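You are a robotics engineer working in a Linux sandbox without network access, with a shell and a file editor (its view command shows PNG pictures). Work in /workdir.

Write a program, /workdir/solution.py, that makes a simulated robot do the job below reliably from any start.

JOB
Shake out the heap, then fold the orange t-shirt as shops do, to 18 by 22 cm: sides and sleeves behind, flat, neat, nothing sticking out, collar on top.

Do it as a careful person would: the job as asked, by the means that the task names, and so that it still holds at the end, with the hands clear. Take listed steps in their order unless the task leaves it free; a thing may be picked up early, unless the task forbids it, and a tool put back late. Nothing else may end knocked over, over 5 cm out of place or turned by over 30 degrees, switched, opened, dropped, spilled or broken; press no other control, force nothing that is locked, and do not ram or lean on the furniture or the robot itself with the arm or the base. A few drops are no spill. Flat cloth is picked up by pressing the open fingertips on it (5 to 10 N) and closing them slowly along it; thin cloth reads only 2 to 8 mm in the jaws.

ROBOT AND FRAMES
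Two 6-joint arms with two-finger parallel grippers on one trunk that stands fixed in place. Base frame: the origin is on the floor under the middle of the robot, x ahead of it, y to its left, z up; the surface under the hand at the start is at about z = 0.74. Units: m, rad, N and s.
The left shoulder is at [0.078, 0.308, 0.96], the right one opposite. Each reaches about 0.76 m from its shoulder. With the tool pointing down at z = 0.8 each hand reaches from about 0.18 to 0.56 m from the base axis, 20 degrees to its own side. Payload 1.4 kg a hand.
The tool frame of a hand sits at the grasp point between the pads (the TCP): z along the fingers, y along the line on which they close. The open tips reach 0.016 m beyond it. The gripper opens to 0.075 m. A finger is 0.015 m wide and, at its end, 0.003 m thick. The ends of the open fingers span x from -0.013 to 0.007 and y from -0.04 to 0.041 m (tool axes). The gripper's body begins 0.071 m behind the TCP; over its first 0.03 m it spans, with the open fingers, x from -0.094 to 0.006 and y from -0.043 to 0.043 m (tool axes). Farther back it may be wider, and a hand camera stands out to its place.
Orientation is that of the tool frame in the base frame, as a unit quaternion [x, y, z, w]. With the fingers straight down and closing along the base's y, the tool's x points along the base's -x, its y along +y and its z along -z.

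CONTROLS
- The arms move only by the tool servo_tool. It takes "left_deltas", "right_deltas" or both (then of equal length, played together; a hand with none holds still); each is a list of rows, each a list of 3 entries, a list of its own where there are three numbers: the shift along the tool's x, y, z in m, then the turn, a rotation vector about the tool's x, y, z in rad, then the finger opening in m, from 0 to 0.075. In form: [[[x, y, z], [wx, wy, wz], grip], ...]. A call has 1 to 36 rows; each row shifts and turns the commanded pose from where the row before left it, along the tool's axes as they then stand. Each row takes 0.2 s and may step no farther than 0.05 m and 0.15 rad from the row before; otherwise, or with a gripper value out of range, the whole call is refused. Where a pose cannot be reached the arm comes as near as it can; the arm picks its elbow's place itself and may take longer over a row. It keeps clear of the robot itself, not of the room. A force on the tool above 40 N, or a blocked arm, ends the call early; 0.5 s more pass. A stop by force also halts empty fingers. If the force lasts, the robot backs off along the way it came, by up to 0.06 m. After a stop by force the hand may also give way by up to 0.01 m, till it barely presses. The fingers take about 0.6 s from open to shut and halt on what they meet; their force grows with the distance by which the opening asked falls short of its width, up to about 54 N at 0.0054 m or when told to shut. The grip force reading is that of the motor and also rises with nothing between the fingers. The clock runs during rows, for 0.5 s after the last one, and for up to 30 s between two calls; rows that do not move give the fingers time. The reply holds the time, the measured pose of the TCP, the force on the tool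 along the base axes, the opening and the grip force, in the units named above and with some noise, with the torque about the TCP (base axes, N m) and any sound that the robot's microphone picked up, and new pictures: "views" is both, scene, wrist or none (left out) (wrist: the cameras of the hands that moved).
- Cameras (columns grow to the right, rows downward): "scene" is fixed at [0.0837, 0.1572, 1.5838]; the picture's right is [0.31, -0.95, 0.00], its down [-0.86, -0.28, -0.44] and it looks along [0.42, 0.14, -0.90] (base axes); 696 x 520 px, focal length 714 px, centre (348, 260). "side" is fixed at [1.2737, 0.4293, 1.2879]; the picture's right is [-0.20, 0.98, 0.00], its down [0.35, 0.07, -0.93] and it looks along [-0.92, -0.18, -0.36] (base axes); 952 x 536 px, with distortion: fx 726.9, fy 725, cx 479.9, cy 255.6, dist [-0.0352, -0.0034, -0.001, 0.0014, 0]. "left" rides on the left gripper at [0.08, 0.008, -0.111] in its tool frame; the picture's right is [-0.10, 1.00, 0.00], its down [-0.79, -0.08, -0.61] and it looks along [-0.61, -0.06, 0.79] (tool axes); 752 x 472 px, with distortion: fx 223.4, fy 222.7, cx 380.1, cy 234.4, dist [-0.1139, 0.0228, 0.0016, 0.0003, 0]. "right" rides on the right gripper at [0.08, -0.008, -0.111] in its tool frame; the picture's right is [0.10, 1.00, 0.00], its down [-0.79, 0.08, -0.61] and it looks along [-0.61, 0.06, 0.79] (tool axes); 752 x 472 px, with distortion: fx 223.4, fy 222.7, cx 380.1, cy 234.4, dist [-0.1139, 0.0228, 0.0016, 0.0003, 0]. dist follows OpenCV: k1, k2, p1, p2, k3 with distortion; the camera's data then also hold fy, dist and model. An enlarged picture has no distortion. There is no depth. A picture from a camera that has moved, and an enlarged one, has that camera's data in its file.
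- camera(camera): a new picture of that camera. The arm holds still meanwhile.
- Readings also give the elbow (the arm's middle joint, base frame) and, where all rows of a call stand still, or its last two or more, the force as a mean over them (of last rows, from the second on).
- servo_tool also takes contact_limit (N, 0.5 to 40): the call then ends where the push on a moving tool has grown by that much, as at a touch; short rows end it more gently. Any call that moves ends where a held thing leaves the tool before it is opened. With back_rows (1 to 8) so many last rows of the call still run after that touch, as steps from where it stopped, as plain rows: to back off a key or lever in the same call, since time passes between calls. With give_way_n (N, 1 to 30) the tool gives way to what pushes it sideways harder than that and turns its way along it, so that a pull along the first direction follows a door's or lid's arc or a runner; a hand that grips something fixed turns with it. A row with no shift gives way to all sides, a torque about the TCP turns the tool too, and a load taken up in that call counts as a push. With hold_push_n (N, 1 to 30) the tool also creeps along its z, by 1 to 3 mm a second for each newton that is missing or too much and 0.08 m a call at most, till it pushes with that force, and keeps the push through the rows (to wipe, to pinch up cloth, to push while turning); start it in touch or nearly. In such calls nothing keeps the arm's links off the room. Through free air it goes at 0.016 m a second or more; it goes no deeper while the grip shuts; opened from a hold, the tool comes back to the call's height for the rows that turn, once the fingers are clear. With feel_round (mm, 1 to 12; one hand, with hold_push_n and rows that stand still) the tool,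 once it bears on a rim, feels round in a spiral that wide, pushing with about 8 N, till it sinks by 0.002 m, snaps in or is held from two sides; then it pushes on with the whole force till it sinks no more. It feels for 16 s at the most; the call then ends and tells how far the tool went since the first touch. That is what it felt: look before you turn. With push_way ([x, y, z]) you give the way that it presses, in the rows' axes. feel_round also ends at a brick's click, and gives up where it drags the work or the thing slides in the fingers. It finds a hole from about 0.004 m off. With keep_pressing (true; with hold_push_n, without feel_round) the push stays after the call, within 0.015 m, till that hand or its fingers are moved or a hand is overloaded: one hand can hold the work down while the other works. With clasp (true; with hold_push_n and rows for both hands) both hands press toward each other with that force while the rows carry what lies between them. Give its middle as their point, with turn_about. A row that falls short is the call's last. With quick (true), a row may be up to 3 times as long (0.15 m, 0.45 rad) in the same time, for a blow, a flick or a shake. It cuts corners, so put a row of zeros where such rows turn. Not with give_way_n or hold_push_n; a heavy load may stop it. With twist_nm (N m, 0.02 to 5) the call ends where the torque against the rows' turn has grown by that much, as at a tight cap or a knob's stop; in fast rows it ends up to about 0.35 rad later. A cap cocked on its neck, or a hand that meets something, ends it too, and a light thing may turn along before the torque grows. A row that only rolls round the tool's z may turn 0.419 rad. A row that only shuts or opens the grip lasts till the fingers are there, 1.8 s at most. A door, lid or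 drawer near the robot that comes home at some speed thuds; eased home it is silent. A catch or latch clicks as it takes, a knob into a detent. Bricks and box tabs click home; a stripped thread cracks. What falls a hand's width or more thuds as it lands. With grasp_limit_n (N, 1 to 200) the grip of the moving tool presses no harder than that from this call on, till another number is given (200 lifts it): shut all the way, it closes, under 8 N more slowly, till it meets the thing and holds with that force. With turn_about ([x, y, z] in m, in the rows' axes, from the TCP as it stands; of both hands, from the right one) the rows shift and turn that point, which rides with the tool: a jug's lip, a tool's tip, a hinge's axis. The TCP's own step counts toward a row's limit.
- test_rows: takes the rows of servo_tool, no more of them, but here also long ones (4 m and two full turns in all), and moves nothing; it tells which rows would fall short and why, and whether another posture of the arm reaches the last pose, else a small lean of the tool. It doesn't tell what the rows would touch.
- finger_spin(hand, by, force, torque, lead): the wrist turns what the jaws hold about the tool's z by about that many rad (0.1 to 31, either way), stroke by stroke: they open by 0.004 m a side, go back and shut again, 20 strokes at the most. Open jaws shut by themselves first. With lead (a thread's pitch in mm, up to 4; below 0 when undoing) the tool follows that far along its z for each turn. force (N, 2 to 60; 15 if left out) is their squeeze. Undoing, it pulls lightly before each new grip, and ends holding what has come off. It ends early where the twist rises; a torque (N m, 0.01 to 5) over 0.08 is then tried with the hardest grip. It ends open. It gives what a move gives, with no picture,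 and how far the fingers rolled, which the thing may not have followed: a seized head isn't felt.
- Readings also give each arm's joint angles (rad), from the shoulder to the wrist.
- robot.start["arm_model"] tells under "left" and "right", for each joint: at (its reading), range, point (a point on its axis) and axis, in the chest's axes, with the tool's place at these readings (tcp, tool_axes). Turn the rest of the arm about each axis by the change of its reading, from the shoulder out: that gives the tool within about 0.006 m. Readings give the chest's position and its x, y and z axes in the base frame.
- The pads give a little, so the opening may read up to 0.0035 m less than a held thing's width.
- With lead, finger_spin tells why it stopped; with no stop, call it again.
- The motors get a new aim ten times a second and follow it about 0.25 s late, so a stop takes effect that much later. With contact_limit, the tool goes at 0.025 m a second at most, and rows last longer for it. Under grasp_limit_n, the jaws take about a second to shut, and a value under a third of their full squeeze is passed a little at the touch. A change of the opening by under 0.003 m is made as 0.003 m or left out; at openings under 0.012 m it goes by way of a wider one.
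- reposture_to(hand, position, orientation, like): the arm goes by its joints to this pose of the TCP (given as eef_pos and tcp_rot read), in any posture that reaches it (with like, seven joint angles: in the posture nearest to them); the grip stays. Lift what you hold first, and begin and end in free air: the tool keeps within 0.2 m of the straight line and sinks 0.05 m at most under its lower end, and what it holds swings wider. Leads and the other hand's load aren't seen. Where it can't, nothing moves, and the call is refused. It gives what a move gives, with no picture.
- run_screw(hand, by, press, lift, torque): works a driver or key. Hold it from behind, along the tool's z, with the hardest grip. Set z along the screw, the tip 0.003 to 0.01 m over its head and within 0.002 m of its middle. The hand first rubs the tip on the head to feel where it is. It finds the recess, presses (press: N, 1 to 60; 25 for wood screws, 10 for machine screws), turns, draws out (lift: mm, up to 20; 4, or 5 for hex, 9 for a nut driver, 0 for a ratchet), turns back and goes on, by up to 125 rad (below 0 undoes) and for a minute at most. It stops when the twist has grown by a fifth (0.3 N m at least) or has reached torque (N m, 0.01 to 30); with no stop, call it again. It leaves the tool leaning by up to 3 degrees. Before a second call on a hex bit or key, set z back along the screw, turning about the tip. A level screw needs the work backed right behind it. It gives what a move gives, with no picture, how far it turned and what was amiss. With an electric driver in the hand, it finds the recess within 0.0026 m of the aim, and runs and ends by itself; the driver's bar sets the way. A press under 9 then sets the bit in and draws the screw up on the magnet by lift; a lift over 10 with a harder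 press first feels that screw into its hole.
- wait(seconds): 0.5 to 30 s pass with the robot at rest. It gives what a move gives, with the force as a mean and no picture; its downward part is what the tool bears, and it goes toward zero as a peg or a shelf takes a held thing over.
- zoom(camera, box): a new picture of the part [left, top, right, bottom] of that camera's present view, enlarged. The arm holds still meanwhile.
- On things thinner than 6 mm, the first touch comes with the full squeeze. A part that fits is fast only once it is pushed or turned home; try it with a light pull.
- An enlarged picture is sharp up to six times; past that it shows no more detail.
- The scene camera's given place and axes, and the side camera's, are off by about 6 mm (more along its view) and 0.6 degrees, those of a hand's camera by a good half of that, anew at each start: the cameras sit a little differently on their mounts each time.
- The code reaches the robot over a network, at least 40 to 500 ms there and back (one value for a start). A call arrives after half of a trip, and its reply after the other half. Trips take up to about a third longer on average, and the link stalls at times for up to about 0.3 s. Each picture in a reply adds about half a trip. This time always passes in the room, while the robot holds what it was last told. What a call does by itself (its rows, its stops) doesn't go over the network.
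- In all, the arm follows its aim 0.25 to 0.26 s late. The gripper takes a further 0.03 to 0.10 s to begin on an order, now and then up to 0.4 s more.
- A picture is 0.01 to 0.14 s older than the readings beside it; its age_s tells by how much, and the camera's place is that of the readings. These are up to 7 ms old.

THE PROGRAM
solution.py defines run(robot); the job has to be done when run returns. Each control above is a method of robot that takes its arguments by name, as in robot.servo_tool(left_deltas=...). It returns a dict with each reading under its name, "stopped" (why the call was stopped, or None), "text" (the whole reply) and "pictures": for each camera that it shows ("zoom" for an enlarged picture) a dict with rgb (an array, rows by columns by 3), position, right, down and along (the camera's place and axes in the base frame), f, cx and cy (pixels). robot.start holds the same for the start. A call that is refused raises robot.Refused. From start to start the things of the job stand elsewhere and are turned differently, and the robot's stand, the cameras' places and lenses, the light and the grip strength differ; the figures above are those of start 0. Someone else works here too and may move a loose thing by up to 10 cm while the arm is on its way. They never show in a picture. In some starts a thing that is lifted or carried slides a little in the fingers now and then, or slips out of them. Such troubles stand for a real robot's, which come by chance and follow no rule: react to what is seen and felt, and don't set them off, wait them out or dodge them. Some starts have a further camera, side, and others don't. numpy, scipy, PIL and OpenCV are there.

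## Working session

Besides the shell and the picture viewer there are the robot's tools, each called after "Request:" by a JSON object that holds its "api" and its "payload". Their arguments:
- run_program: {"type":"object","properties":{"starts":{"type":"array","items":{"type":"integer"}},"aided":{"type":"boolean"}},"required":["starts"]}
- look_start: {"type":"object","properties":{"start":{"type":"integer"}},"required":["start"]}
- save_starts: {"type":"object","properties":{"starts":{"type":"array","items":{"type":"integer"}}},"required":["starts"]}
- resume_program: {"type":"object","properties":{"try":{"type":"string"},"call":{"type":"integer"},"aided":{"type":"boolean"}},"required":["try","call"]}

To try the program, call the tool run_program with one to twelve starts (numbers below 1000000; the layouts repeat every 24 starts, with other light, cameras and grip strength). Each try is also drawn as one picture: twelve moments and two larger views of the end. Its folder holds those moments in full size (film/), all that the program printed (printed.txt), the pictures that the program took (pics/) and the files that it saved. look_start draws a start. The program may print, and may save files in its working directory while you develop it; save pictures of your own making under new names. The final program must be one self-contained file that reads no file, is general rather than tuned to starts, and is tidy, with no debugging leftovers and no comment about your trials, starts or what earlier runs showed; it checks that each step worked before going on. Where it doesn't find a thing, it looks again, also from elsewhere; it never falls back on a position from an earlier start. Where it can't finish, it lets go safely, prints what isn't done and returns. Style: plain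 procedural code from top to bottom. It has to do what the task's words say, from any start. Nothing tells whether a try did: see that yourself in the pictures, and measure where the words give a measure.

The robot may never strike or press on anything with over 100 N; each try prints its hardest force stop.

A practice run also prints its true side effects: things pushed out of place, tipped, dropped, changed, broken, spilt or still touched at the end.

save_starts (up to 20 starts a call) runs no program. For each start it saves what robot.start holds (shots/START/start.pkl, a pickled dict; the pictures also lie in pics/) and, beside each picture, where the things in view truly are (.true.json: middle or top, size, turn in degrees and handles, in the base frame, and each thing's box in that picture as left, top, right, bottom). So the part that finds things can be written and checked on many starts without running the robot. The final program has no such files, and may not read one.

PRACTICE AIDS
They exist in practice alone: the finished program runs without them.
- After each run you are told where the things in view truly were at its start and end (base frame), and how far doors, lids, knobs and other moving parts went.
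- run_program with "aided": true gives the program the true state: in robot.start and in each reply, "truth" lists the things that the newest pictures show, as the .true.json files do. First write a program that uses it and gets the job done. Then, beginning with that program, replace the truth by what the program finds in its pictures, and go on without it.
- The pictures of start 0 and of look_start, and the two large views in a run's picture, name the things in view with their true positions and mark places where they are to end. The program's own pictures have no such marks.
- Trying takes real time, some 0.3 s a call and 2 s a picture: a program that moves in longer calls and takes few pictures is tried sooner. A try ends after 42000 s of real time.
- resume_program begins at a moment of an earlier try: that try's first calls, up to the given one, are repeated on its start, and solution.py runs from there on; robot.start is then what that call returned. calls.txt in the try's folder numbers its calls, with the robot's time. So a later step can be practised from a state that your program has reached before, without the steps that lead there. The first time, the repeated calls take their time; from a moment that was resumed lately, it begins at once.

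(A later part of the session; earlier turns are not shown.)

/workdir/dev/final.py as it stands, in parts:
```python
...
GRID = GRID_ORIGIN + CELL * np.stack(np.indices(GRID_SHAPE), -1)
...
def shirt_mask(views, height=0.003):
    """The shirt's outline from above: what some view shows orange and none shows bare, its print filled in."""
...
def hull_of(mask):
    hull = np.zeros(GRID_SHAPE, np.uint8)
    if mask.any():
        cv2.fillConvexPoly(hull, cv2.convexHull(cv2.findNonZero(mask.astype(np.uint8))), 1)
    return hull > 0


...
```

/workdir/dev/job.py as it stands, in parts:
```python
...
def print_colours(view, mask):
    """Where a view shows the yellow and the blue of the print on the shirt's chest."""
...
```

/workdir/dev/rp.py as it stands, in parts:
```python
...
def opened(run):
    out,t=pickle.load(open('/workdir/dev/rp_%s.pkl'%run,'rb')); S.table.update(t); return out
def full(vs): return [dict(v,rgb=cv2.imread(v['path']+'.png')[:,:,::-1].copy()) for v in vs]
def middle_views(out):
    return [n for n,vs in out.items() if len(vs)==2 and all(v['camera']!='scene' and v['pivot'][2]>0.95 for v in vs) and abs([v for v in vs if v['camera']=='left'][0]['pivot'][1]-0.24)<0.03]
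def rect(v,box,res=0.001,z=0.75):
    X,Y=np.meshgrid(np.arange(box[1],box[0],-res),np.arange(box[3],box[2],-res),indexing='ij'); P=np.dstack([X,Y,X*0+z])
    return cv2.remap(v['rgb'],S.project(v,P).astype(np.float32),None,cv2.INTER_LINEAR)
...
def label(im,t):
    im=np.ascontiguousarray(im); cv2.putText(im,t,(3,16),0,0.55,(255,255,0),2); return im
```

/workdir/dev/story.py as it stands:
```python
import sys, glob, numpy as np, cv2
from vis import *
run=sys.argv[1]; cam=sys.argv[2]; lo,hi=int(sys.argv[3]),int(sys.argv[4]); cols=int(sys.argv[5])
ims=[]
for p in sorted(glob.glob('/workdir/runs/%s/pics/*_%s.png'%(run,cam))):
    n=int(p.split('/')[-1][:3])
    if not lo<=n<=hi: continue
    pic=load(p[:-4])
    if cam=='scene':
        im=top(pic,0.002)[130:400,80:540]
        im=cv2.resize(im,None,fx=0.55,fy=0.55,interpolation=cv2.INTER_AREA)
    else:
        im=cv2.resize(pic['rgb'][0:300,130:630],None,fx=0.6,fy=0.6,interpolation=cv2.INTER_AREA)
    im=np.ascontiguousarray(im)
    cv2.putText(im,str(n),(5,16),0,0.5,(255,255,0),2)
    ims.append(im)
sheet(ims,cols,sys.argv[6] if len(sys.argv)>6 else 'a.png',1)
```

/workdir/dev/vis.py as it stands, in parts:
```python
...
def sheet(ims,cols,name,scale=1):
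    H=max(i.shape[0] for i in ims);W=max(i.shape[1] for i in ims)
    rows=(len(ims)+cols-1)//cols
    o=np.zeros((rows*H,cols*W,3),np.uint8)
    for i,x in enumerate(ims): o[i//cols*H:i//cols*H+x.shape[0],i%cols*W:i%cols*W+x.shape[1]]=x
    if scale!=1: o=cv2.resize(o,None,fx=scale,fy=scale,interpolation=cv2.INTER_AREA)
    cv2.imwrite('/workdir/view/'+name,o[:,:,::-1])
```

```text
truly, at the end (base frame, m): orange t-shirt middle [0.326, -0.023, 0.751], its own corners (two of the hem, then the upper outer ends) [[0.375, -0.148, 0.75], [0.301, -0.111, 0.748], [0.38, -0.074, 0.756], [0.266, -0.011, 0.749]], the middle of its top edge [0.351, -0.124, 0.746], 26% lying open; red mailer left inner wall middle [0.29, -0.208, 0.741], turned to 0.0 degrees (shut 90.0, open 0.0); red mailer left wall top middle [0.29, -0.243, 0.741], turned to 0.0 degrees (shut 90.0, open 0.0); enamel basin middle [0.594, -0.006, 0.78], turned -78.0 degrees; red mailer left outer wall middle [0.29, -0.279, 0.741], turned to -0.0 degrees (shut 90.0, open 0.0); red mailer left back ear middle [0.375, -0.291, 0.741], turned to 0.0 degrees (shut 90.0, open 0.0); red mailer left lid wing middle [0.461, -0.299, 0.741], turned to 0.0 degrees (shut 90.0, open 0.0)
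truly, parts that move: red mailer left inner wall turns from 90 (shut) to 0 (open) degrees: 0 at the start, 0 to 0 on the way, 0 at the end; red mailer left wall top turns from 90 (shut) to 0 (open) degrees: 0 at the start, 0 to 0 on the way, 0 at the end; red mailer left outer wall turns from 90 (shut) to 0 (open) degrees: -0 at the start, -0 to -0 on the way, -0 at the end; red mailer left front ear turns from 90 (shut) to 0 (open) degrees: -0 at the start, -0 to -0 on the way, -0 at the end; red mailer left back ear turns from 90 (shut) to 0 (open) degrees: 0 at the start, 0 to 0 on the way, 0 at the end; red mailer left lid wing turns from 90 (shut) to 0 (open) degrees: 0 at the start, 0 to 0 on the way, 0 at the end; red mailer back wall turns from 90 (shut) to 0 (open) degrees: -0 at the start, -0 to -0 on the way, -0 at the end; red mailer front wall turns from 90 (shut) to 0 (open) degrees: 0 at the start, 0 to 0 on the way, 0 at the end
The shirt is shaken out and folded to 0.184 by 0.225 m.

start 188: the program ran to its end; ended at 207 s after 86 calls; force stops 0; side effects: none; picture: runs/039_start188/film.png
truly, at the start (base frame, m): orange t-shirt middle [0.367, 0.251, 0.772], its own corners (two of the hem, then the upper outer ends) [[0.446, 0.255, 0.741], [0.374, 0.246, 0.741], [0.318, 0.349, 0.741], [0.422, 0.174, 0.741]], the middle of its top edge [0.283, 0.273, 0.745], 20% lying open; red mailer left inner wall middle [0.29, -0.258, 0.741], turned to 0.0 degrees (shut 90.0, open 0.0); red mailer left wall top middle [0.29, -0.293, 0.741], turned to 0.0 degrees (shut 90.0, open 0.0); enamel basin middle [0.616, -0.065, 0.78], turned -86.0 degrees; red mailer left outer wall middle [0.29, -0.329, 0.741], turned to -0.0 degrees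 (shut 90.0, open 0.0); red mailer left front ear middle [0.205, -0.341, 0.741], turned to -0.0 degrees (shut 90.0, open 0.0)
truly, at the end (base frame, m): orange t-shirt middle [0.319, -0.04, 0.751], its own corners (two of the hem, then the upper outer ends) [[0.383, -0.134, 0.746], [0.301, -0.11, 0.746], [0.386, -0.085, 0.755], [0.299, -0.068, 0.751]], the middle of its top edge [0.296, -0.146, 0.748], 27% lying open; red mailer left inner wall middle [0.29, -0.258, 0.741], turned to 0.0 degrees (shut 90.0, open 0.0); red mailer left wall top middle [0.29, -0.293, 0.741], turned to 0.0 degrees (shut 90.0, open 0.0); enamel basin middle [0.616, -0.065, 0.78], turned -86.0 degrees; red mailer left outer wall middle [0.29, -0.329, 0.741], turned to -0.0 degrees (shut 90.0, open 0.0); red mailer left back ear middle [0.375, -0.341, 0.741], turned to 0.0 degrees (shut 90.0, open 0.0); red mailer left front ear middle [0.205, -0.341, 0.741], turned to -0.0 degrees (shut 90.0, open 0.0); red mailer left lid wing middle [0.461, -0.349, 0.741], turned to 0.0 degrees (shut 90.0, open 0.0)
truly, parts that move: red mailer left inner wall turns from 90 (shut) to 0 (open) degrees: 0 at the start, 0 to 0 on the way, 0 at the end; red mailer left wall top turns from 90 (shut) to 0 (open) degrees: 0 at the start, 0 to 0 on the way, 0 at the end; red mailer left outer wall turns from 90 (shut) to 0 (open) degrees: -0 at the start, -0 to -0 on the way, -0 at the end; red mailer left front ear turns from 90 (shut) to 0 (open) degrees: -0 at the start, -0 to -0 on the way, -0 at the end; red mailer left back ear turns from 90 (shut) to 0 (open) degrees: 0 at the start, 0 to 0 on the way, 0 at the end; red mailer left lid wing turns from 90 (shut) to 0 (open) degrees: 0 at the start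, 0 to 0 on the way, 0 at the end; red mailer back wall turns from 90 (shut) to 0 (open) degrees: -0 at the start, -0 to -0 on the way, -0 at the end; red mailer front wall turns from 90 (shut) to 0 (open) degrees: 0 at the start, 0 to 0 on the way, 0 at the end
The shirt is shaken out and folded to 0.192 by 0.224 m.

start 189: the program ran to its end; ended at 217 s after 87 calls; force stops 0; side effects: none; picture: runs/039_start189/film.png
truly, at the start (base frame, m): orange t-shirt middle [0.417, 0.251, 0.772], its own corners (two of the hem, then the upper outer ends) [[0.496, 0.255, 0.741], [0.424, 0.246, 0.741], [0.368, 0.349, 0.741], [0.472, 0.174, 0.741]], the middle of its top edge [0.333, 0.273, 0.745], 20% lying open; red mailer left inner wall middle [0.34, -0.258, 0.741], turned to 0.0 degrees (shut 90.0, open 0.0); red mailer left wall top middle [0.34, -0.293, 0.741], turned to 0.0 degrees (shut 90.0, open 0.0); red mailer left outer wall middle [0.34, -0.329, 0.741], turned to -0.0 degrees (shut 90.0, open 0.0); red mailer left front ear middle [0.255, -0.341, 0.741], turned to -0.0 degrees (shut 90.0, open 0.0)
truly, at the end (base frame, m): orange t-shirt middle [0.333, -0.017, 0.753], its own corners (two of the hem, then the upper outer ends) [[0.337, -0.107, 0.756], [0.309, -0.111, 0.751], [0.391, -0.041, 0.762], [0.304, -0.04, 0.749]], the middle of its top edge [0.321, -0.107, 0.757], 25% lying open; red mailer left inner wall middle [0.34, -0.258, 0.741], turned to 0.0 degrees (shut 90.0, open 0.0); red mailer left wall top middle [0.34, -0.293, 0.741], turned to 0.0 degrees (shut 90.0, open 0.0); red mailer left outer wall middle [0.34, -0.329, 0.741], turned to -0.0 degrees (shut 90.0, open 0.0); red mailer left front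 ear middle [0.255, -0.341, 0.741], turned to -0.0 degrees (shut 90.0, open 0.0); red mailer left back ear middle [0.425, -0.341, 0.741], turned to 0.0 degrees (shut 90.0, open 0.0); enamel basin middle [0.69, -0.09, 0.78], turned -90.0 degrees; red mailer left lid wing middle [0.511, -0.349, 0.741], turned to 0.0 degrees (shut 90.0, open 0.0)
truly, parts that move: red mailer left inner wall turns from 90 (shut) to 0 (open) degrees: 0 at the start, 0 to 0 on the way, 0 at the end; red mailer left wall top turns from 90 (shut) to 0 (open) degrees: 0 at the start, 0 to 0 on the way, 0 at the end; red mailer left outer wall turns from 90 (shut) to 0 (open) degrees: -0 at the start, -0 to -0 on the way, -0 at the end; red mailer left front ear turns from 90 (shut) to 0 (open) degrees: -0 at the start, -0 to -0 on the way, -0 at the end; red mailer left back ear turns from 90 (shut) to 0 (open) degrees: 0 at the start, 0 to 0 on the way, 0 at the end; red mailer left lid wing turns from 90 (shut) to 0 (open) degrees: 0 at the start, 0 to 0 on the way, 0 at the end; red mailer front wall turns from 90 (shut) to 0 (open) degrees: 0 at the start, 0 to 0 on the way, 0 at the end; red mailer back wall turns from 90 (shut) to 0 (open) degrees: -0 at the start, -0 to -0 on the way, -0 at the end
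The shirt is shaken out and folded to 0.179 by 0.220 m.

start 190: the program ran to its end; ended at 267 s after 97 calls; force stops 1, the hardest at 40 N; side effects: none; picture: runs/039_start190/film.png
truly, at the start (base frame, m): orange t-shirt middle [0.373, 0.269, 0.772], its own corners (two of the hem, then the upper outer ends) [[0.294, 0.265, 0.741], [0.366, 0.274, 0.741], [0.422, 0.171, 0.741], [0.318, 0.346, 0.741]], the middle of its top edge [0.457, 0.247, 0.745], 21% lying open; red mailer left inner wall middle [0.29, -0.258, 0.741], turned to 0.0 degrees (shut 90.0, open 0.0); red mailer left wall top middle [0.29, -0.293, 0.741], turned to 0.0 degrees (shut 90.0, open 0.0); enamel basin middle [0.602, -0.046, 0.78], turned -76.0 degrees; red mailer left outer wall middle [0.29, -0.329, 0.741], turned to -0.0 degrees (shut 90.0, open 0.0); red mailer left front ear middle [0.205, -0.341, 0.741], turned to -0.0 degrees (shut 90.0, open 0.0); red mailer left back ear middle [0.375, -0.341, 0.741], turned to 0.0 degrees (shut 90.0, open 0.0)
truly, at the end (base frame, m): orange t-shirt middle [0.321, -0.028, 0.752], its own corners (two of the hem, then the upper outer ends) [[0.368, -0.136, 0.745], [0.281, -0.101, 0.745], [0.375, -0.069, 0.763], [0.297, -0.023, 0.752]], the middle of its top edge [0.3, -0.14, 0.744], 26% lying open; red mailer left inner wall middle [0.29, -0.258, 0.741], turned to 0.0 degrees (shut 90.0, open 0.0); enamel basin middle [0.602, -0.046, 0.78], turned -76.0 degrees; red mailer left wall top middle [0.29, -0.293, 0.741], turned to 0.0 degrees (shut 90.0, open 0.0); red mailer left outer wall middle [0.29, -0.329, 0.741], turned to -0.0 degrees (shut 90.0, open 0.0); red mailer left back ear middle [0.375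, -0.341, 0.741], turned to 0.0 degrees (shut 90.0, open 0.0); red mailer left front ear middle [0.205, -0.341, 0.741], turned to -0.0 degrees (shut 90.0, open 0.0); red mailer left lid wing middle [0.461, -0.349, 0.741], turned to 0.0 degrees (shut 90.0, open 0.0)
truly, parts that move: red mailer left inner wall turns from 90 (shut) to 0 (open) degrees: 0 at the start, 0 to 0 on the way, 0 at the end; red mailer left wall top turns from 90 (shut) to 0 (open) degrees: 0 at the start, 0 to 0 on the way, 0 at the end; red mailer left outer wall turns from 90 (shut) to 0 (open) degrees: -0 at the start, -0 to -0 on the way, -0 at the end; red mailer left front ear turns from 90 (shut) to 0 (open) degrees: -0 at the start, -0 to -0 on the way, -0 at the end; red mailer left back ear turns from 90 (shut) to 0 (open) degrees: 0 at the start, 0 to 0 on the way, 0 at the end; red mailer left lid wing turns from 90 (shut) to 0 (open) degrees: 0 at the start, 0 to 0 on the way, 0 at the end; red mailer back wall turns from 90 (shut) to 0 (open) degrees: -0 at the start, -0 to -0 on the way, -0 at the end; red mailer front wall turns from 90 (shut) to 0 (open) degrees: 0 at the start, 0 to 0 on the way, 0 at the end
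The shirt is shaken out and folded to 0.186 by 0.223 m.

start 191: the program ran to its end; ended at 602 s after 266 calls; force stops 0; side effects: none; picture: runs/039_start191/film.png
truly, at the start (base frame, m): orange t-shirt middle [0.367, 0.351, 0.772], its own corners (two of the hem, then the upper outer ends) [[0.446, 0.355, 0.741], [0.374, 0.346, 0.741], [0.318, 0.449, 0.741], [0.422, 0.274, 0.741]], the middle of its top edge [0.283, 0.373, 0.745], 20% lying open; red mailer left inner wall middle [0.29, -0.158, 0.741], turned to 0.0 degrees (shut 90.0, open 0.0); red mailer left wall top middle [0.29, -0.193, 0.741], turned to 0.0 degrees (shut 90.0, open 0.0); red mailer left outer wall middle [0.29, -0.229, 0.741], turned to -0.0 degrees (shut 90.0, open 0.0); red mailer left front ear middle [0.205, -0.241, 0.741], turned to -0.0 degrees (shut 90.0, open 0.0); red mailer left back ear middle [0.375, -0.241, 0.741], turned to 0.0 degrees (shut 90.0, open 0.0); enamel basin middle [0.598, 0.039, 0.78], turned -81.0 degrees; red mailer left lid wing middle [0.461, -0.249, 0.741], turned to 0.0 degrees (shut 90.0, open 0.0); red mailer middle [0.29, -0.35, 0.741], turned -90.0 degrees; red mailer front wall middle [0.204, -0.35, 0.741], turned to 0.0 degrees (shut 90.0, open 0.0); red mailer back wall middle [0.377, -0.35, 0.741], turned to -0.0 degrees (shut 90.0, open 0.0)
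truly, at the end (base frame, m): orange t-shirt middle [0.338, -0.033, 0.752], its own corners (two of the hem, then the upper outer ends) [[0.369, -0.129, 0.759], [0.29, -0.128, 0.75], [0.406, -0.063, 0.763], [0.315, -0.045, 0.748]], the middle of its top edge [0.313, -0.144, 0.748], 27% lying open; red mailer left inner wall middle [0.29, -0.159, 0.742], turned to 0.3 degrees (shut 90.0, open 0.0); red mailer left wall top middle [0.29, -0.194, 0.742], turned to -0.5 degrees (shut 90.0, open 0.0); red mailer left outer wall middle [0.29, -0.23, 0.742], turned to 0.1 degrees (shut 90.0, open 0.0); red mailer left back ear middle [0.375, -0.242, 0.742], turned to -0.0 degrees (shut 90.0, open 0.0); red mailer left lid wing middle [0.461, -0.25, 0.742], turned to 0.0 degrees (shut 90.0, open 0.0); red mailer left front ear middle [0.205, -0.242, 0.742], turned to -0.0 degrees (shut 90.0, open 0.0); enamel basin middle [0.598, 0.039, 0.78], turned -81.0 degrees; red mailer middle [0.29, -0.351, 0.742], turned -90.0 degrees; red mailer lid middle [0.462, -0.351, 0.741], turned to 0.0 degrees (shut 90.0, open 0.0); red mailer tuck flap middle [0.543, -0.351, 0.741], turned to -0.0 degrees (shut 90.0, open 0.0)
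truly, parts that move: red mailer left inner wall turns from 90 (shut) to 0 (open) degrees: 0 at the start, 0 to 0.4 on the way, 0.3 at the end; red mailer left wall top turns from 90 (shut) to 0 (open) degrees: 0 at the start, -0.6 to 0 on the way, -0.5 at the end; red mailer left outer wall turns from 90 (shut) to 0 (open) degrees: -0 at the start, -0 to 0.1 on the way, 0.1 at the end; red mailer left front ear turns from 90 (shut) to 0 (open) degrees: -0 at the start, -0 to -0 on the way, -0 at the end; red mailer left back ear turns from 90 (shut) to 0 (open) degrees: 0 at the start, 0 to 0 on the way, -0 at the end; red mailer left lid wing turns from 90 (shut) to 0 (open) degrees: 0 at the start, 0 to 0 on the way, 0 at the end; red mailer front wall turns from 90 (shut) to 0 (open) degrees: 0 at the start, 0 to 0.1 on the way, 0.1 at the end; red mailer back wall turns from 90 (shut) to 0 (open) degrees: -0 at the start, -0 to -0 on the way, -0 at the end
The shirt is shaken out and folded to 0.186 by 0.226 m.

start 192: the program ran to its end; ended at 213 s after 88 calls; force stops 0; side effects: none; picture: runs/039_start192/film.png
truly, at the start (base frame, m): orange t-shirt middle [0.417, 0.351, 0.772], its own corners (two of the hem, then the upper outer ends) [[0.496, 0.355, 0.741], [0.424, 0.346, 0.741], [0.368, 0.449, 0.741], [0.472, 0.274, 0.741]], the middle of its top edge [0.333, 0.373, 0.745], 20% lying open; red mailer back wall middle [0.427, -0.35, 0.741], turned to -0.0 degrees (shut 90.0, open 0.0); red mailer left back ear middle [0.425, -0.241, 0.741], turned to 0.0 degrees (shut 90.0, open 0.0); red mailer middle [0.34, -0.35, 0.741], turned -90.0 degrees; red mailer left outer wall middle [0.34, -0.229, 0.741], turned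 to -0.0 degrees (shut 90.0, open 0.0); red mailer left wall top middle [0.34, -0.193, 0.741], turned to 0.0 degrees (shut 90.0, open 0.0); red mailer lid middle [0.511, -0.35, 0.741], turned to -0.0 degrees (shut 90.0, open 0.0); red mailer left lid wing middle [0.511, -0.249, 0.741], turned to 0.0 degrees (shut 90.0, open 0.0); red mailer front wall middle [0.254, -0.35, 0.741], turned to 0.0 degrees (shut 90.0, open 0.0); red mailer left front ear middle [0.255, -0.241, 0.741], turned to -0.0 degrees (shut 90.0, open 0.0); red mailer left inner wall middle [0.34, -0.158, 0.741], turned to 0.0 degrees (shut 90.0, open 0.0); red mailer right back ear middle [0.425, -0.459, 0.741], turned to 0.0 degrees (shut 90.0, open 0.0); red mailer right outer wall middle [0.34, -0.471, 0.741], turned to -0.0 degrees (shut 90.0, open 0.0); red mailer right lid wing middle [0.511, -0.451, 0.741], turned to 0.0 degrees (shut 90.0, open 0.0); red mailer tuck flap middle [0.593, -0.35, 0.741], turned to -0.0 degrees (shut 90.0, open 0.0); red mailer right front ear middle [0.255, -0.459, 0.741], turned to -0.0 degrees (shut 90.0, open 0.0)
truly, at the end (base frame, m): orange t-shirt middle [0.332, -0.052, 0.752], its own corners (two of the hem, then the upper outer ends) [[0.383, -0.16, 0.757], [0.312, -0.131, 0.755], [0.391, -0.09, 0.756], [0.27, -0.07, 0.749]], the middle of its top edge [0.323, -0.146, 0.751], 26% lying open; red mailer left inner wall middle [0.326, -0.164, 0.742], turned to 0.0 degrees (shut 90.0, open 0.0); red mailer left wall top middle [0.328, -0.199, 0.742], turned to -0.1 degrees (shut 90.0, open 0.0); red mailer left outer wall middle [0.329, -0.235, 0.742], turned to 0.0 degrees (shut 90.0, open 0.0); red mailer left back ear middle [0.415, -0.243, 0.742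], turned to 0.0 degrees (shut 90.0, open 0.0); red mailer left front ear middle [0.245, -0.251, 0.742], turned to 0.0 degrees (shut 90.0, open 0.0); red mailer left lid wing middle [0.502, -0.246, 0.742], turned to 0.0 degrees (shut 90.0, open 0.0); enamel basin middle [0.654, 0.015, 0.78], turned -88.0 degrees; red mailer middle [0.336, -0.355, 0.742], turned -87.0 degrees; red mailer back wall middle [0.422, -0.351, 0.741], turned to -0.0 degrees (shut 90.0, open 0.0); red mailer front wall middle [0.249, -0.36, 0.742], turned to 0.1 degrees (shut 90.0, open 0.0); red mailer lid middle [0.507, -0.347, 0.742], turned to 0.0 degrees (shut 90.0, open 0.0)
truly, parts that move: red mailer back wall turns from 90 (shut) to 0 (open) degrees: -0 at the start, -0.2 to -0 on the way, -0 at the end; red mailer left back ear turns from 90 (shut) to 0 (open) degrees: 0 at the start, 0 to 0 on the way, 0 at the end; red mailer left outer wall turns from 90 (shut) to 0 (open) degrees: -0 at the start, -0 to -0 on the way, 0 at the end; red mailer left wall top turns from 90 (shut) to 0 (open) degrees: 0 at the start, -0.1 to 0 on the way, -0.1 at the end; red mailer lid turns from 90 (shut) to 0 (open) degrees: -0 at the start, -0 to -0 on the way, 0 at the end; red mailer left lid wing turns from 90 (shut) to 0 (open) degrees: 0 at the start, 0 to 0 on the way, 0 at the end; red mailer front wall turns from 90 (shut) to 0 (open) degrees: 0 at the start, 0 to 0.1 on the way, 0.1 at the end; red mailer left front ear turns from 90 (shut) to 0 (open) degrees: -0 at the start, -0 to -0 on the way, 0 at the end
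The shirt is shaken out and folded to 0.186 by 0.224 m.

start 193: the program ran to its end; ended at 254 s after 95 calls; force stops 0; side effects: none; picture: runs/039_start193/film.png
truly, at the start (base frame, m): orange t-shirt middle [0.373, 0.269, 0.772], its own corners (two of the hem, then the upper outer ends) [[0.294, 0.265, 0.741], [0.366, 0.274, 0.741], [0.422, 0.171, 0.741], [0.318, 0.346, 0.741]], the middle of its top edge [0.457, 0.247, 0.745], 21% lying open; red mailer left inner wall middle [0.29, -0.258, 0.741], turned to 0.0 degrees (shut 90.0, open 0.0); red mailer left wall top middle [0.29, -0.293, 0.741], turned to 0.0 degrees (shut 90.0, open 0.0); red mailer left outer wall middle [0.29, -0.329, 0.741], turned to -0.0 degrees (shut 90.0, open 0.0); enamel basin middle [0.627, -0.062, 0.78], turned -94.0 degrees; red mailer left front ear middle [0.205, -0.341, 0.741], turned to -0.0 degrees (shut 90.0, open 0.0); red mailer left back ear middle [0.375, -0.341, 0.741], turned to 0.0 degrees (shut 90.0, open 0.0)
truly, at the end (base frame, m): orange t-shirt middle [0.338, -0.014, 0.752], its own corners (two of the hem, then the upper outer ends) [[0.372, -0.135, 0.747], [0.291, -0.104, 0.746], [0.394, -0.031, 0.759], [0.282, -0.023, 0.749]], the middle of its top edge [0.343, -0.117, 0.748], 25% lying open; red mailer left inner wall middle [0.29, -0.258, 0.741], turned to 0.0 degrees (shut 90.0, open 0.0); red mailer left wall top middle [0.29, -0.293, 0.741], turned to 0.0 degrees (shut 90.0, open 0.0); enamel basin middle [0.627, -0.062, 0.78], turned -94.0 degrees; red mailer left outer wall middle [0.29, -0.329, 0.741], turned to -0.0 degrees (shut 90.0, open 0.0); red mailer left back ear middle [0.375, -0.341, 0.741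], turned to 0.0 degrees (shut 90.0, open 0.0); red mailer left front ear middle [0.205, -0.341, 0.741], turned to -0.0 degrees (shut 90.0, open 0.0); red mailer left lid wing middle [0.461, -0.349, 0.741], turned to 0.0 degrees (shut 90.0, open 0.0)
truly, parts that move: red mailer left inner wall turns from 90 (shut) to 0 (open) degrees: 0 at the start, 0 to 0 on the way, 0 at the end; red mailer left wall top turns from 90 (shut) to 0 (open) degrees: 0 at the start, 0 to 0 on the way, 0 at the end; red mailer left outer wall turns from 90 (shut) to 0 (open) degrees: -0 at the start, -0 to -0 on the way, -0 at the end; red mailer left front ear turns from 90 (shut) to 0 (open) degrees: -0 at the start, -0 to -0 on the way, -0 at the end; red mailer left back ear turns from 90 (shut) to 0 (open) degrees: 0 at the start, 0 to 0 on the way, 0 at the end; red mailer left lid wing turns from 90 (shut) to 0 (open) degrees: 0 at the start, 0 to 0 on the way, 0 at the end; red mailer back wall turns from 90 (shut) to 0 (open) degrees: -0 at the start, -0 to -0 on the way, -0 at the end; red mailer front wall turns from 90 (shut) to 0 (open) degrees: 0 at the start, 0 to 0 on the way, 0 at the end
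The shirt is shaken out and folded to 0.182 by 0.222 m.

start 194: the program ran to its end; ended at 287 s after 106 calls; force stops 0; side effects: none; picture: runs/039_start194/film.png
truly, at the start (base frame, m): orange t-shirt middle [0.373, 0.369, 0.772], its own corners (two of the hem, then the upper outer ends) [[0.294, 0.365, 0.741], [0.366, 0.374, 0.741], [0.422, 0.271, 0.741], [0.318, 0.446, 0.741]], the middle of its top edge [0.457, 0.347, 0.745], 21% lying open; red mailer back wall middle [0.377, -0.35, 0.741], turned to -0.0 degrees (shut 90.0, open 0.0); red mailer left back ear middle [0.375, -0.241, 0.741], turned to 0.0 degrees (shut 90.0, open 0.0); red mailer lid middle [0.461, -0.35, 0.741], turned to -0.0 degrees (shut 90.0, open 0.0); red mailer left lid wing middle [0.461, -0.249, 0.741], turned to 0.0 degrees (shut 90.0, open 0.0); red mailer middle [0.29, -0.35, 0.741], turned -90.0 degrees; red mailer left outer wall middle [0.29, -0.229, 0.741], turned to -0.0 degrees (shut 90.0, open 0.0); red mailer left wall top middle [0.29, -0.193, 0.741], turned to 0.0 degrees (shut 90.0, open 0.0); red mailer tuck flap middle [0.543, -0.35, 0.741], turned to -0.0 degrees (shut 90.0, open 0.0); red mailer right back ear middle [0.375, -0.459, 0.741], turned to 0.0 degrees (shut 90.0, open 0.0); red mailer right lid wing middle [0.461, -0.451, 0.741], turned to 0.0 degrees (shut 90.0, open 0.0); red mailer left inner wall middle [0.29, -0.158, 0.741], turned to 0.0 degrees (shut 90.0, open 0.0); red mailer front wall middle [0.204, -0.35, 0.741], turned to 0.0 degrees (shut 90.0, open 0.0); red mailer right outer wall middle [0.29, -0.471, 0.741], turned to -0.0 degrees (shut 90.0, open 0.0); red mailer left front ear middle [0.205,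 -0.241, 0.741], turned to -0.0 degrees (shut 90.0, open 0.0); red mailer right wall top middle [0.29, -0.507, 0.741], turned to 0.0 degrees (shut 90.0, open 0.0)
truly, at the end (base frame, m): orange t-shirt middle [0.325, -0.008, 0.751], its own corners (two of the hem, then the upper outer ends) [[0.385, -0.13, 0.747], [0.274, -0.094, 0.745], [0.377, -0.053, 0.753], [0.263, -0.004, 0.749]], the middle of its top edge [0.355, -0.117, 0.751], 28% lying open; red mailer left inner wall middle [0.29, -0.158, 0.741], turned to 0.0 degrees (shut 90.0, open 0.0); red mailer left wall top middle [0.29, -0.193, 0.741], turned to 0.0 degrees (shut 90.0, open 0.0); red mailer left outer wall middle [0.29, -0.229, 0.741], turned to -0.0 degrees (shut 90.0, open 0.0); red mailer left back ear middle [0.375, -0.241, 0.741], turned to 0.0 degrees (shut 90.0, open 0.0); red mailer left front ear middle [0.205, -0.241, 0.741], turned to -0.0 degrees (shut 90.0, open 0.0); red mailer left lid wing middle [0.461, -0.249, 0.741], turned to 0.0 degrees (shut 90.0, open 0.0); enamel basin middle [0.61, 0.021, 0.78], turned -79.0 degrees; red mailer middle [0.29, -0.35, 0.741], turned -90.0 degrees; red mailer back wall middle [0.377, -0.35, 0.741], turned to -0.0 degrees (shut 90.0, open 0.0); red mailer front wall middle [0.204, -0.35, 0.741], turned to -0.0 degrees (shut 90.0, open 0.0); red mailer lid middle [0.461, -0.35, 0.741], turned to 0.0 degrees (shut 90.0, open 0.0)
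truly, parts that move: red mailer back wall turns from 90 (shut) to 0 (open) degrees: -0 at the start, -0 to -0 on the way, -0 at the end; red mailer left back ear turns from 90 (shut) to 0 (open) degrees: 0 at the start, 0 to 0 on the way, 0 at the end; red mailer lid turns from 90 (shut) to 0 (open) degrees: -0 at the start, -0 to -0 on the way, 0 at the end; red mailer left lid wing turns from 90 (shut) to 0 (open) degrees: 0 at the start, 0 to 0 on the way, 0 at the end; red mailer left outer wall turns from 90 (shut) to 0 (open) degrees: -0 at the start, -0 to -0 on the way, -0 at the end; red mailer left wall top turns from 90 (shut) to 0 (open) degrees: 0 at the start, 0 to 0 on the way, 0 at the end; red mailer tuck flap turns from 90 (shut) to 0 (open) degrees: -0 at the start, -0 to -0 on the way, 0 at the end; red mailer right back ear turns from 90 (shut) to 0 (open) degrees: 0 at the start, 0 to 0 on the way, -0 at the end
The shirt is shaken out and folded to 0.197 by 0.223 m.

start 195: the program ran to its end; ended at 259 s after 96 calls; force stops 0; side effects: none; picture: runs/039_start195/film.png
truly, at the start (base frame, m): orange t-shirt middle [0.367, 0.351, 0.772], its own corners (two of the hem, then the upper outer ends) [[0.446, 0.355, 0.741], [0.374, 0.346, 0.741], [0.318, 0.449, 0.741], [0.422, 0.274, 0.741]], the middle of its top edge [0.283, 0.373, 0.745], 20% lying open; red mailer left inner wall middle [0.29, -0.158, 0.741], turned to 0.0 degrees (shut 90.0, open 0.0); red mailer left wall top middle [0.29, -0.193, 0.741], turned to 0.0 degrees (shut 90.0, open 0.0); red mailer left outer wall middle [0.29, -0.229, 0.741], turned to -0.0 degrees (shut 90.0, open 0.0); red mailer left front ear middle [0.205, -0.241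, 0.741], turned to -0.0 degrees (shut 90.0, open 0.0); red mailer left back ear middle [0.375, -0.241, 0.741], turned to 0.0 degrees (shut 90.0, open 0.0); enamel basin middle [0.62, 0.03, 0.78], turned -86.0 degrees; red mailer left lid wing middle [0.461, -0.249, 0.741], turned to 0.0 degrees (shut 90.0, open 0.0)
truly, at the end (base frame, m): orange t-shirt middle [0.329, -0.033, 0.752], its own corners (two of the hem, then the upper outer ends) [[0.38, -0.132, 0.751], [0.301, -0.111, 0.745], [0.383, -0.07, 0.757], [0.268, -0.047, 0.754]], the middle of its top edge [0.312, -0.131, 0.75], 27% lying open; red mailer left inner wall middle [0.29, -0.158, 0.742], turned to -0.0 degrees (shut 90.0, open 0.0); red mailer left wall top middle [0.29, -0.193, 0.742], turned to -0.0 degrees (shut 90.0, open 0.0); red mailer left outer wall middle [0.29, -0.229, 0.742], turned to 0.0 degrees (shut 90.0, open 0.0); red mailer left back ear middle [0.375, -0.241, 0.742], turned to -0.0 degrees (shut 90.0, open 0.0); red mailer left front ear middle [0.205, -0.241, 0.742], turned to -0.0 degrees (shut 90.0, open 0.0); red mailer left lid wing middle [0.461, -0.249, 0.741], turned to 0.0 degrees (shut 90.0, open 0.0); enamel basin middle [0.62, 0.03, 0.78], turned -86.0 degrees; red mailer back wall middle [0.377, -0.35, 0.742], turned to -0.0 degrees (shut 90.0, open 0.0); red mailer middle [0.29, -0.35, 0.742], turned -90.0 degrees; red mailer lid middle [0.461, -0.35, 0.741], turned to 0.0 degrees (shut 90.0, open 0.0); red mailer front wall middle [0.204, -0.35, 0.742], turned to 0.0 degrees (shut 90.0, open 0.0)
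truly, parts that move: red mailer left inner wall turns from 90 (shut) to 0 (open) degrees: 0 at the start, 0 to 0 on the way, -0 at the end; red mailer left wall top turns from 90 (shut) to 0 (open) degrees: 0 at the start, 0 to 0 on the way, -0 at the end; red mailer left outer wall turns from 90 (shut) to 0 (open) degrees: -0 at the start, -0 to -0 on the way, 0 at the end; red mailer left front ear turns from 90 (shut) to 0 (open) degrees: -0 at the start, -0 to -0 on the way, -0 at the end; red mailer left back ear turns from 90 (shut) to 0 (open) degrees: 0 at the start, 0 to 0 on the way, -0 at the end; red mailer left lid wing turns from 90 (shut) to 0 (open) degrees: 0 at the start, 0 to 0 on the way, 0 at the end; red mailer back wall turns from 90 (shut) to 0 (open) degrees: -0 at the start, -0 to -0 on the way, -0 at the end; red mailer front wall turns from 90 (shut) to 0 (open) degrees: 0 at the start, 0 to 0 on the way, 0 at the end
The shirt is shaken out and folded to 0.182 by 0.224 m.
```

```bash
cd /workdir/dev; (ls ../runs | grep ^039 | OMP_NUM_THREADS=1 xargs -P 2 -n 1 python replay.py); cat > t26.py <<'EOF'
from rp import *
ims=[]
for s in range(184,196):
    out=opened('039_start%d'%s); n=max(out)
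    vs=full(out[n])
    im=rect([v for v in vs if v['camera']=='right'][0],(0.19,0.47,-0.19,0.13),res=0.0008,z=0.755).copy()
    m=S.hull_of(S.shirt_mask(vs,0.015)); (c,sz,a)=cv2.minAreaRect(S.GRID[m].astype(np.float32)*1000)
    sz=(180,220) if sz[0]<sz[1] else (220,180)
    B=cv2.boxPoints((c,sz,a))/1000
    cv2.polylines(im,[np.round(np.stack([0.13-B[:,1],0.47-B[:,0]],-1)/0.0008).astype(np.int32)],True,(255,255,255),1)
    ims.append(label(im,str(s)))
sheet(ims,4,'a.png',1)
EOF
python t26.py; python story.py 039_start191 scene 0 999 6 b.png; for s in 190 184; do tail -14 ../runs/039_start$s/calls.txt | tr '\n' ';'; echo; ls ../runs/039_start$s/pics | grep right.png | tail -8 | tr '\n' ' '; echo; done
```

```text
84 222.1 s servo_tool;85 226.3 s servo_tool;86 228.0 s servo_tool;87 230.1 s servo_tool;88 235.0 s servo_tool;89 237.3 s servo_tool;90 239.9 s servo_tool;91 241.1 s servo_tool;92 244.1 s servo_tool;93 246.2 s servo_tool;94 255.0 s servo_tool;95 263.0 s servo_tool;96 265.2 s servo_tool;97 266.7 s servo_tool;
096_right.png 101_right.png 103_right.png 108_right.png 109_right.png 114_right.png 115_right.png 120_right.png 
80 215.2 s servo_tool;81 219.4 s servo_tool;82 220.9 s servo_tool;83 223.1 s servo_tool;84 227.9 s servo_tool;85 230.4 s servo_tool;86 233.0 s servo_tool;87 234.2 s servo_tool;88 236.8 s servo_tool;89 238.7 s servo_tool;90 247.5 s servo_tool;91 255.4 s servo_tool;92 257.6 s servo_tool;93 259.1 s servo_tool;
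092_right.png 097_right.png 099_right.png 104_right.png 105_right.png 110_right.png 111_right.png 116_right.png 
```

View /workdir/view/a.png

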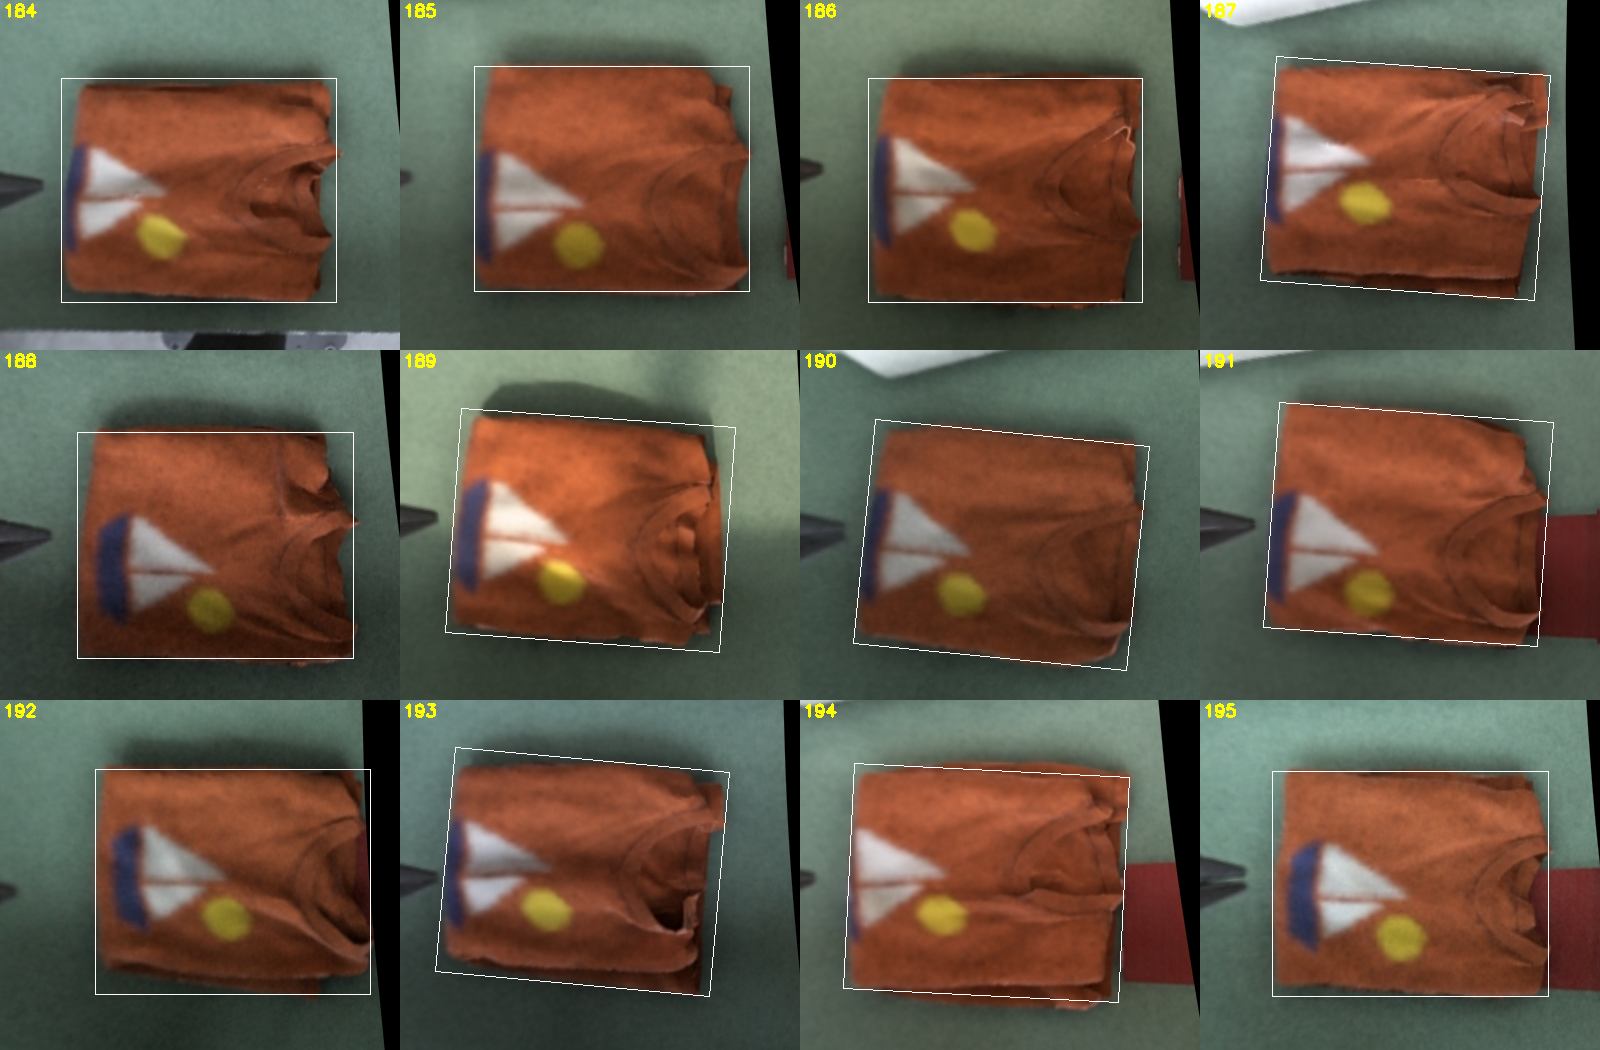

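View /workdir/view/b.png

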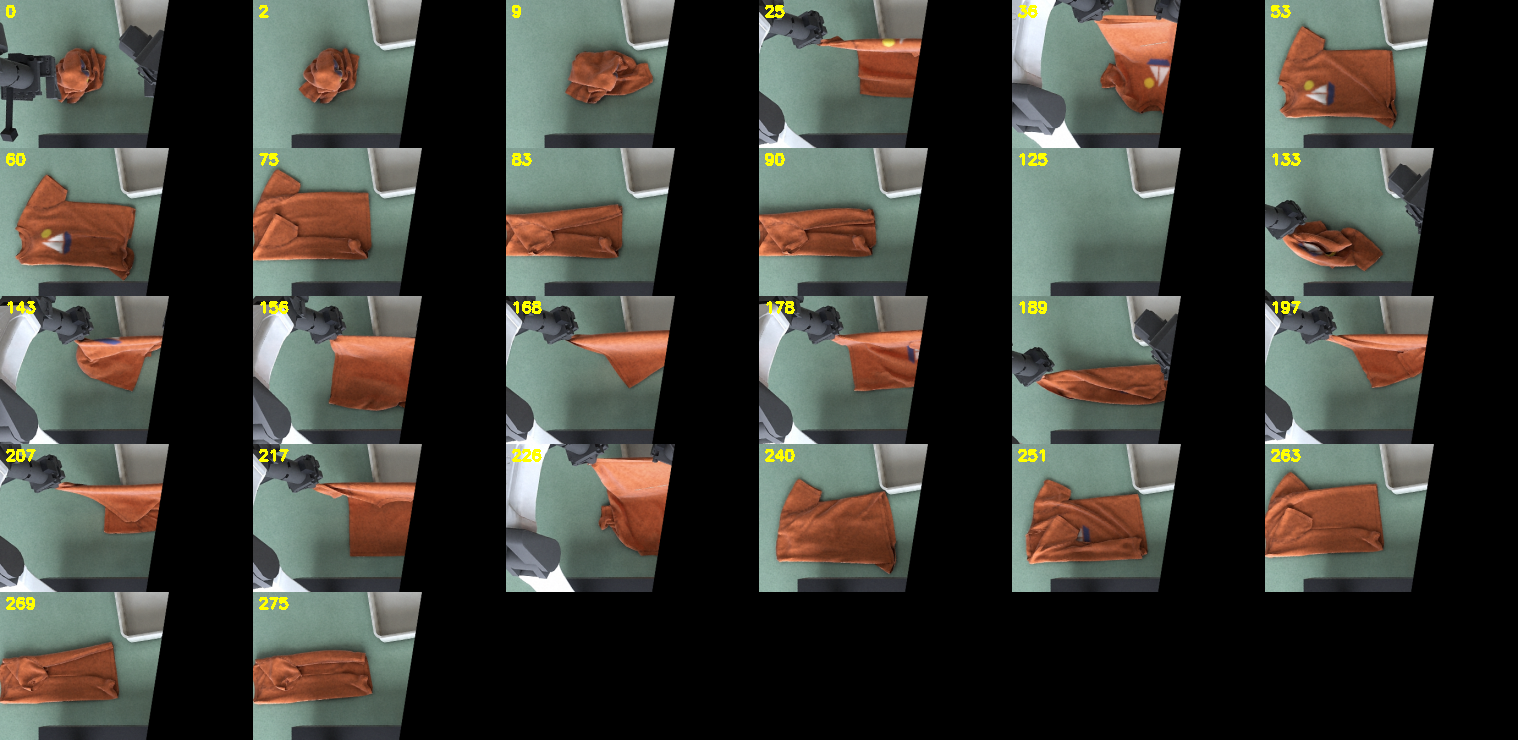

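```bash
cd /workdir/dev; python story.py 039_start191 right 92 126 5 a.png; python story.py 039_start190 scene 0 999 6 b.png; python - <<'EOF'
import cv2,numpy as np
ims=[cv2.imread('/workdir/view/%s.png'%n) for n in 'ab']
W=max(i.shape[1] for i in ims)
cv2.imwrite('/workdir/view/a.png',np.vstack([np.pad(i,((0,6),(0,W-i.shape[1]),(0,0))) for i in ims]))
EOF
cat > t27.py <<'EOF'
from rp import *
out=opened('039_start191')
for n in middle_views(out):
    if n>130: break
    vs=full(out[n]); m=S.hull_of(S.shirt_mask(vs,0.015)); size=np.sort(cv2.minAreaRect(np.argwhere(m).astype(np.float32))[1])*S.CELL
    print(n,size.round(3),round(m.sum()*S.CELL**2/size.prod(),3),[int(S.print_colours(v,m)[0].sum()) for v in vs if v['camera']=='right'])
for s in (190,184,193):
    import re
    t=[float(l.split()[1]) for l in open('/workdir/runs/039_start%d/calls.txt'%s)]
    print(s,np.round(np.diff([0]+t),1).tolist())
    o=opened('039_start%d'%s); print('  ',[(n,''.join(v['camera'][0] for v in vs)) for n,vs in o.items()])
EOF
python t27.py
```

```text
97 [0.181 0.442] 0.91 [0]
105 [0.184 0.198] 0.955 [0]
106 [0.184 0.198] 0.955 [0]
112 [0.188 0.244] 0.925 [279]
113 [0.187 0.244] 0.925 [275]
118 [0.189 0.249] 0.918 [311]
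190 [2.2, 3.2, 6.6, 3.5, 4.7, 1.4, 2.6, 3.2, 2.4, 1.8, 1.6, 1.6, 3.7, 4.1, 1.0, 0.9, 1.0, 1.0, 1.2, 2.4, 1.3, 3.0, 2.4, 2.0, 3.8, 3.2, 1.0, 1.1, 2.1, 1.2, 3.4, 2.7, 2.0, 3.3, 1.5, 4.0, 1.2, 2.5, 1.2, 5.5, 6.2, 1.7, 2.1, 3.7, 4.1, 3.4, 1.1, 2.6, 1.2, 5.0, 6.2, 1.9, 2.1, 3.4, 3.9, 3.5, 1.0, 2.5, 1.1, 5.0, 1.6, 1.8, 2.1, 4.2, 3.4, 3.5, 1.6, 2.6, 2.1, 3.3, 3.3, 2.2, 1.5, 2.4, 2.1, 2.2, 2.7, 4.0, 2.9, 1.8, 2.3, 1.8, 2.2, 4.3, 4.2, 1.7, 2.1, 4.9, 2.3, 2.6, 1.2, 3.0, 2.1, 8.8, 8.0, 2.2, 1.5]
   [(3, 'l'), (9, 'lrs'), (10, 'lr'), (15, 'l'), (28, 'lrs'), (30, 'lr'), (39, 'lrs'), (41, 'l'), (54, 'lr'), (55, 'lrs'), (56, 'lr'), (67, 'lr'), (68, 'lrs'), (69, 'lr'), (79, 'lr'), (80, 'lrs'), (81, 'l'), (86, 'lr'), (87, 'lrs'), (88, 'l'), (93, 'lr'), (94, 'lrs'), (96, 'lr'), (101, 'lr'), (103, 'lr'), (108, 'lr'), (109, 'lr'), (114, 'lr'), (115, 'lr'), (120, 'lr')]
184 [2.1, 3.1, 5.9, 3.5, 4.7, 1.8, 2.5, 3.2, 3.6, 3.7, 1.0, 1.0, 0.9, 1.0, 1.0, 2.2, 1.1, 3.2, 2.3, 2.0, 3.6, 3.4, 1.0, 1.1, 2.2, 1.2, 3.1, 2.6, 2.0, 3.1, 1.6, 4.6, 0.9, 2.6, 1.2, 5.4, 6.1, 1.8, 2.0, 3.7, 4.0, 3.7, 0.9, 2.5, 1.1, 5.1, 1.6, 1.8, 2.0, 3.4, 3.7, 3.7, 0.9, 2.7, 1.1, 5.2, 6.7, 1.7, 2.0, 3.8, 3.5, 3.3, 1.5, 2.4, 1.9, 3.2, 3.4, 2.1, 6.2, 2.4, 2.1, 2.0, 2.4, 4.0, 2.8, 1.6, 2.2, 1.7, 2.1, 3.8, 4.2, 1.5, 2.2, 4.8, 2.5, 2.6, 1.2, 2.6, 1.9, 8.8, 7.9, 2.2, 1.5]
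   [(3, 'l'), (9, 'lrs'), (10, 'lr'), (23, 'lrs'), (25, 'lr'), (34, 'lrs'), (36, 'l'), (49, 'lr'), (50, 'lrs'), (51, 'lr'), (62, 'lr'), (63, 'lrs'), (64, 'lr'), (75, 'lr'), (76, 'lrs'), (77, 'l'), (82, 'lr'), (83, 'lrs'), (84, 'l'), (89, 'lr'), (90, 'lrs'), (92, 'lr'), (97, 'lr'), (99, 'lr'), (104, 'lr'), (105, 'lr'), (110, 'lr'), (111, 'lr'), (116, 'lr')]
193 [2.2, 3.0, 6.3, 3.0, 4.1, 1.2, 2.4, 2.9, 3.6, 3.8, 0.9, 0.8, 0.8, 1.0, 0.9, 2.2, 1.0, 2.8, 1.8, 1.9, 3.2, 3.2, 1.0, 0.9, 2.1, 1.1, 3.3, 2.3, 1.8, 3.1, 1.4, 4.1, 0.8, 0.8, 0.8, 2.3, 1.0, 5.3, 6.0, 1.6, 1.8, 3.3, 3.7, 3.2, 1.0, 2.4, 1.0, 5.0, 6.1, 1.6, 2.0, 3.1, 3.6, 3.4, 0.9, 2.9, 1.0, 4.8, 6.0, 1.7, 1.7, 3.3, 3.2, 3.2, 6.0, 2.2, 1.8, 3.0, 3.2, 2.1, 6.0, 2.2, 1.8, 1.9, 2.3, 3.5, 2.7, 1.4, 2.2, 1.4, 2.2, 3.4, 4.1, 1.4, 2.1, 4.4, 2.2, 2.5, 1.0, 2.5, 1.7, 8.6, 7.8, 2.0, 1.5]
   [(3, 'l'), (9, 'lrs'), (10, 'lr'), (23, 'lrs'), (25, 'lr'), (34, 'lrs'), (36, 'l'), (52, 'lr'), (53, 'lrs'), (54, 'lr'), (66, 'lr'), (67, 'lrs'), (68, 'lr'), (79, 'lr'), (80, 'lrs'), (81, 'l'), (86, 'lr'), (87, 'lrs'), (88, 'l'), (93, 'lr'), (94, 'lrs'), (96, 'lr'), (101, 'lr'), (103, 'lr'), (108, 'lr'), (109, 'lr'), (114, 'lr'), (115, 'lr'), (120, 'lr')]
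```

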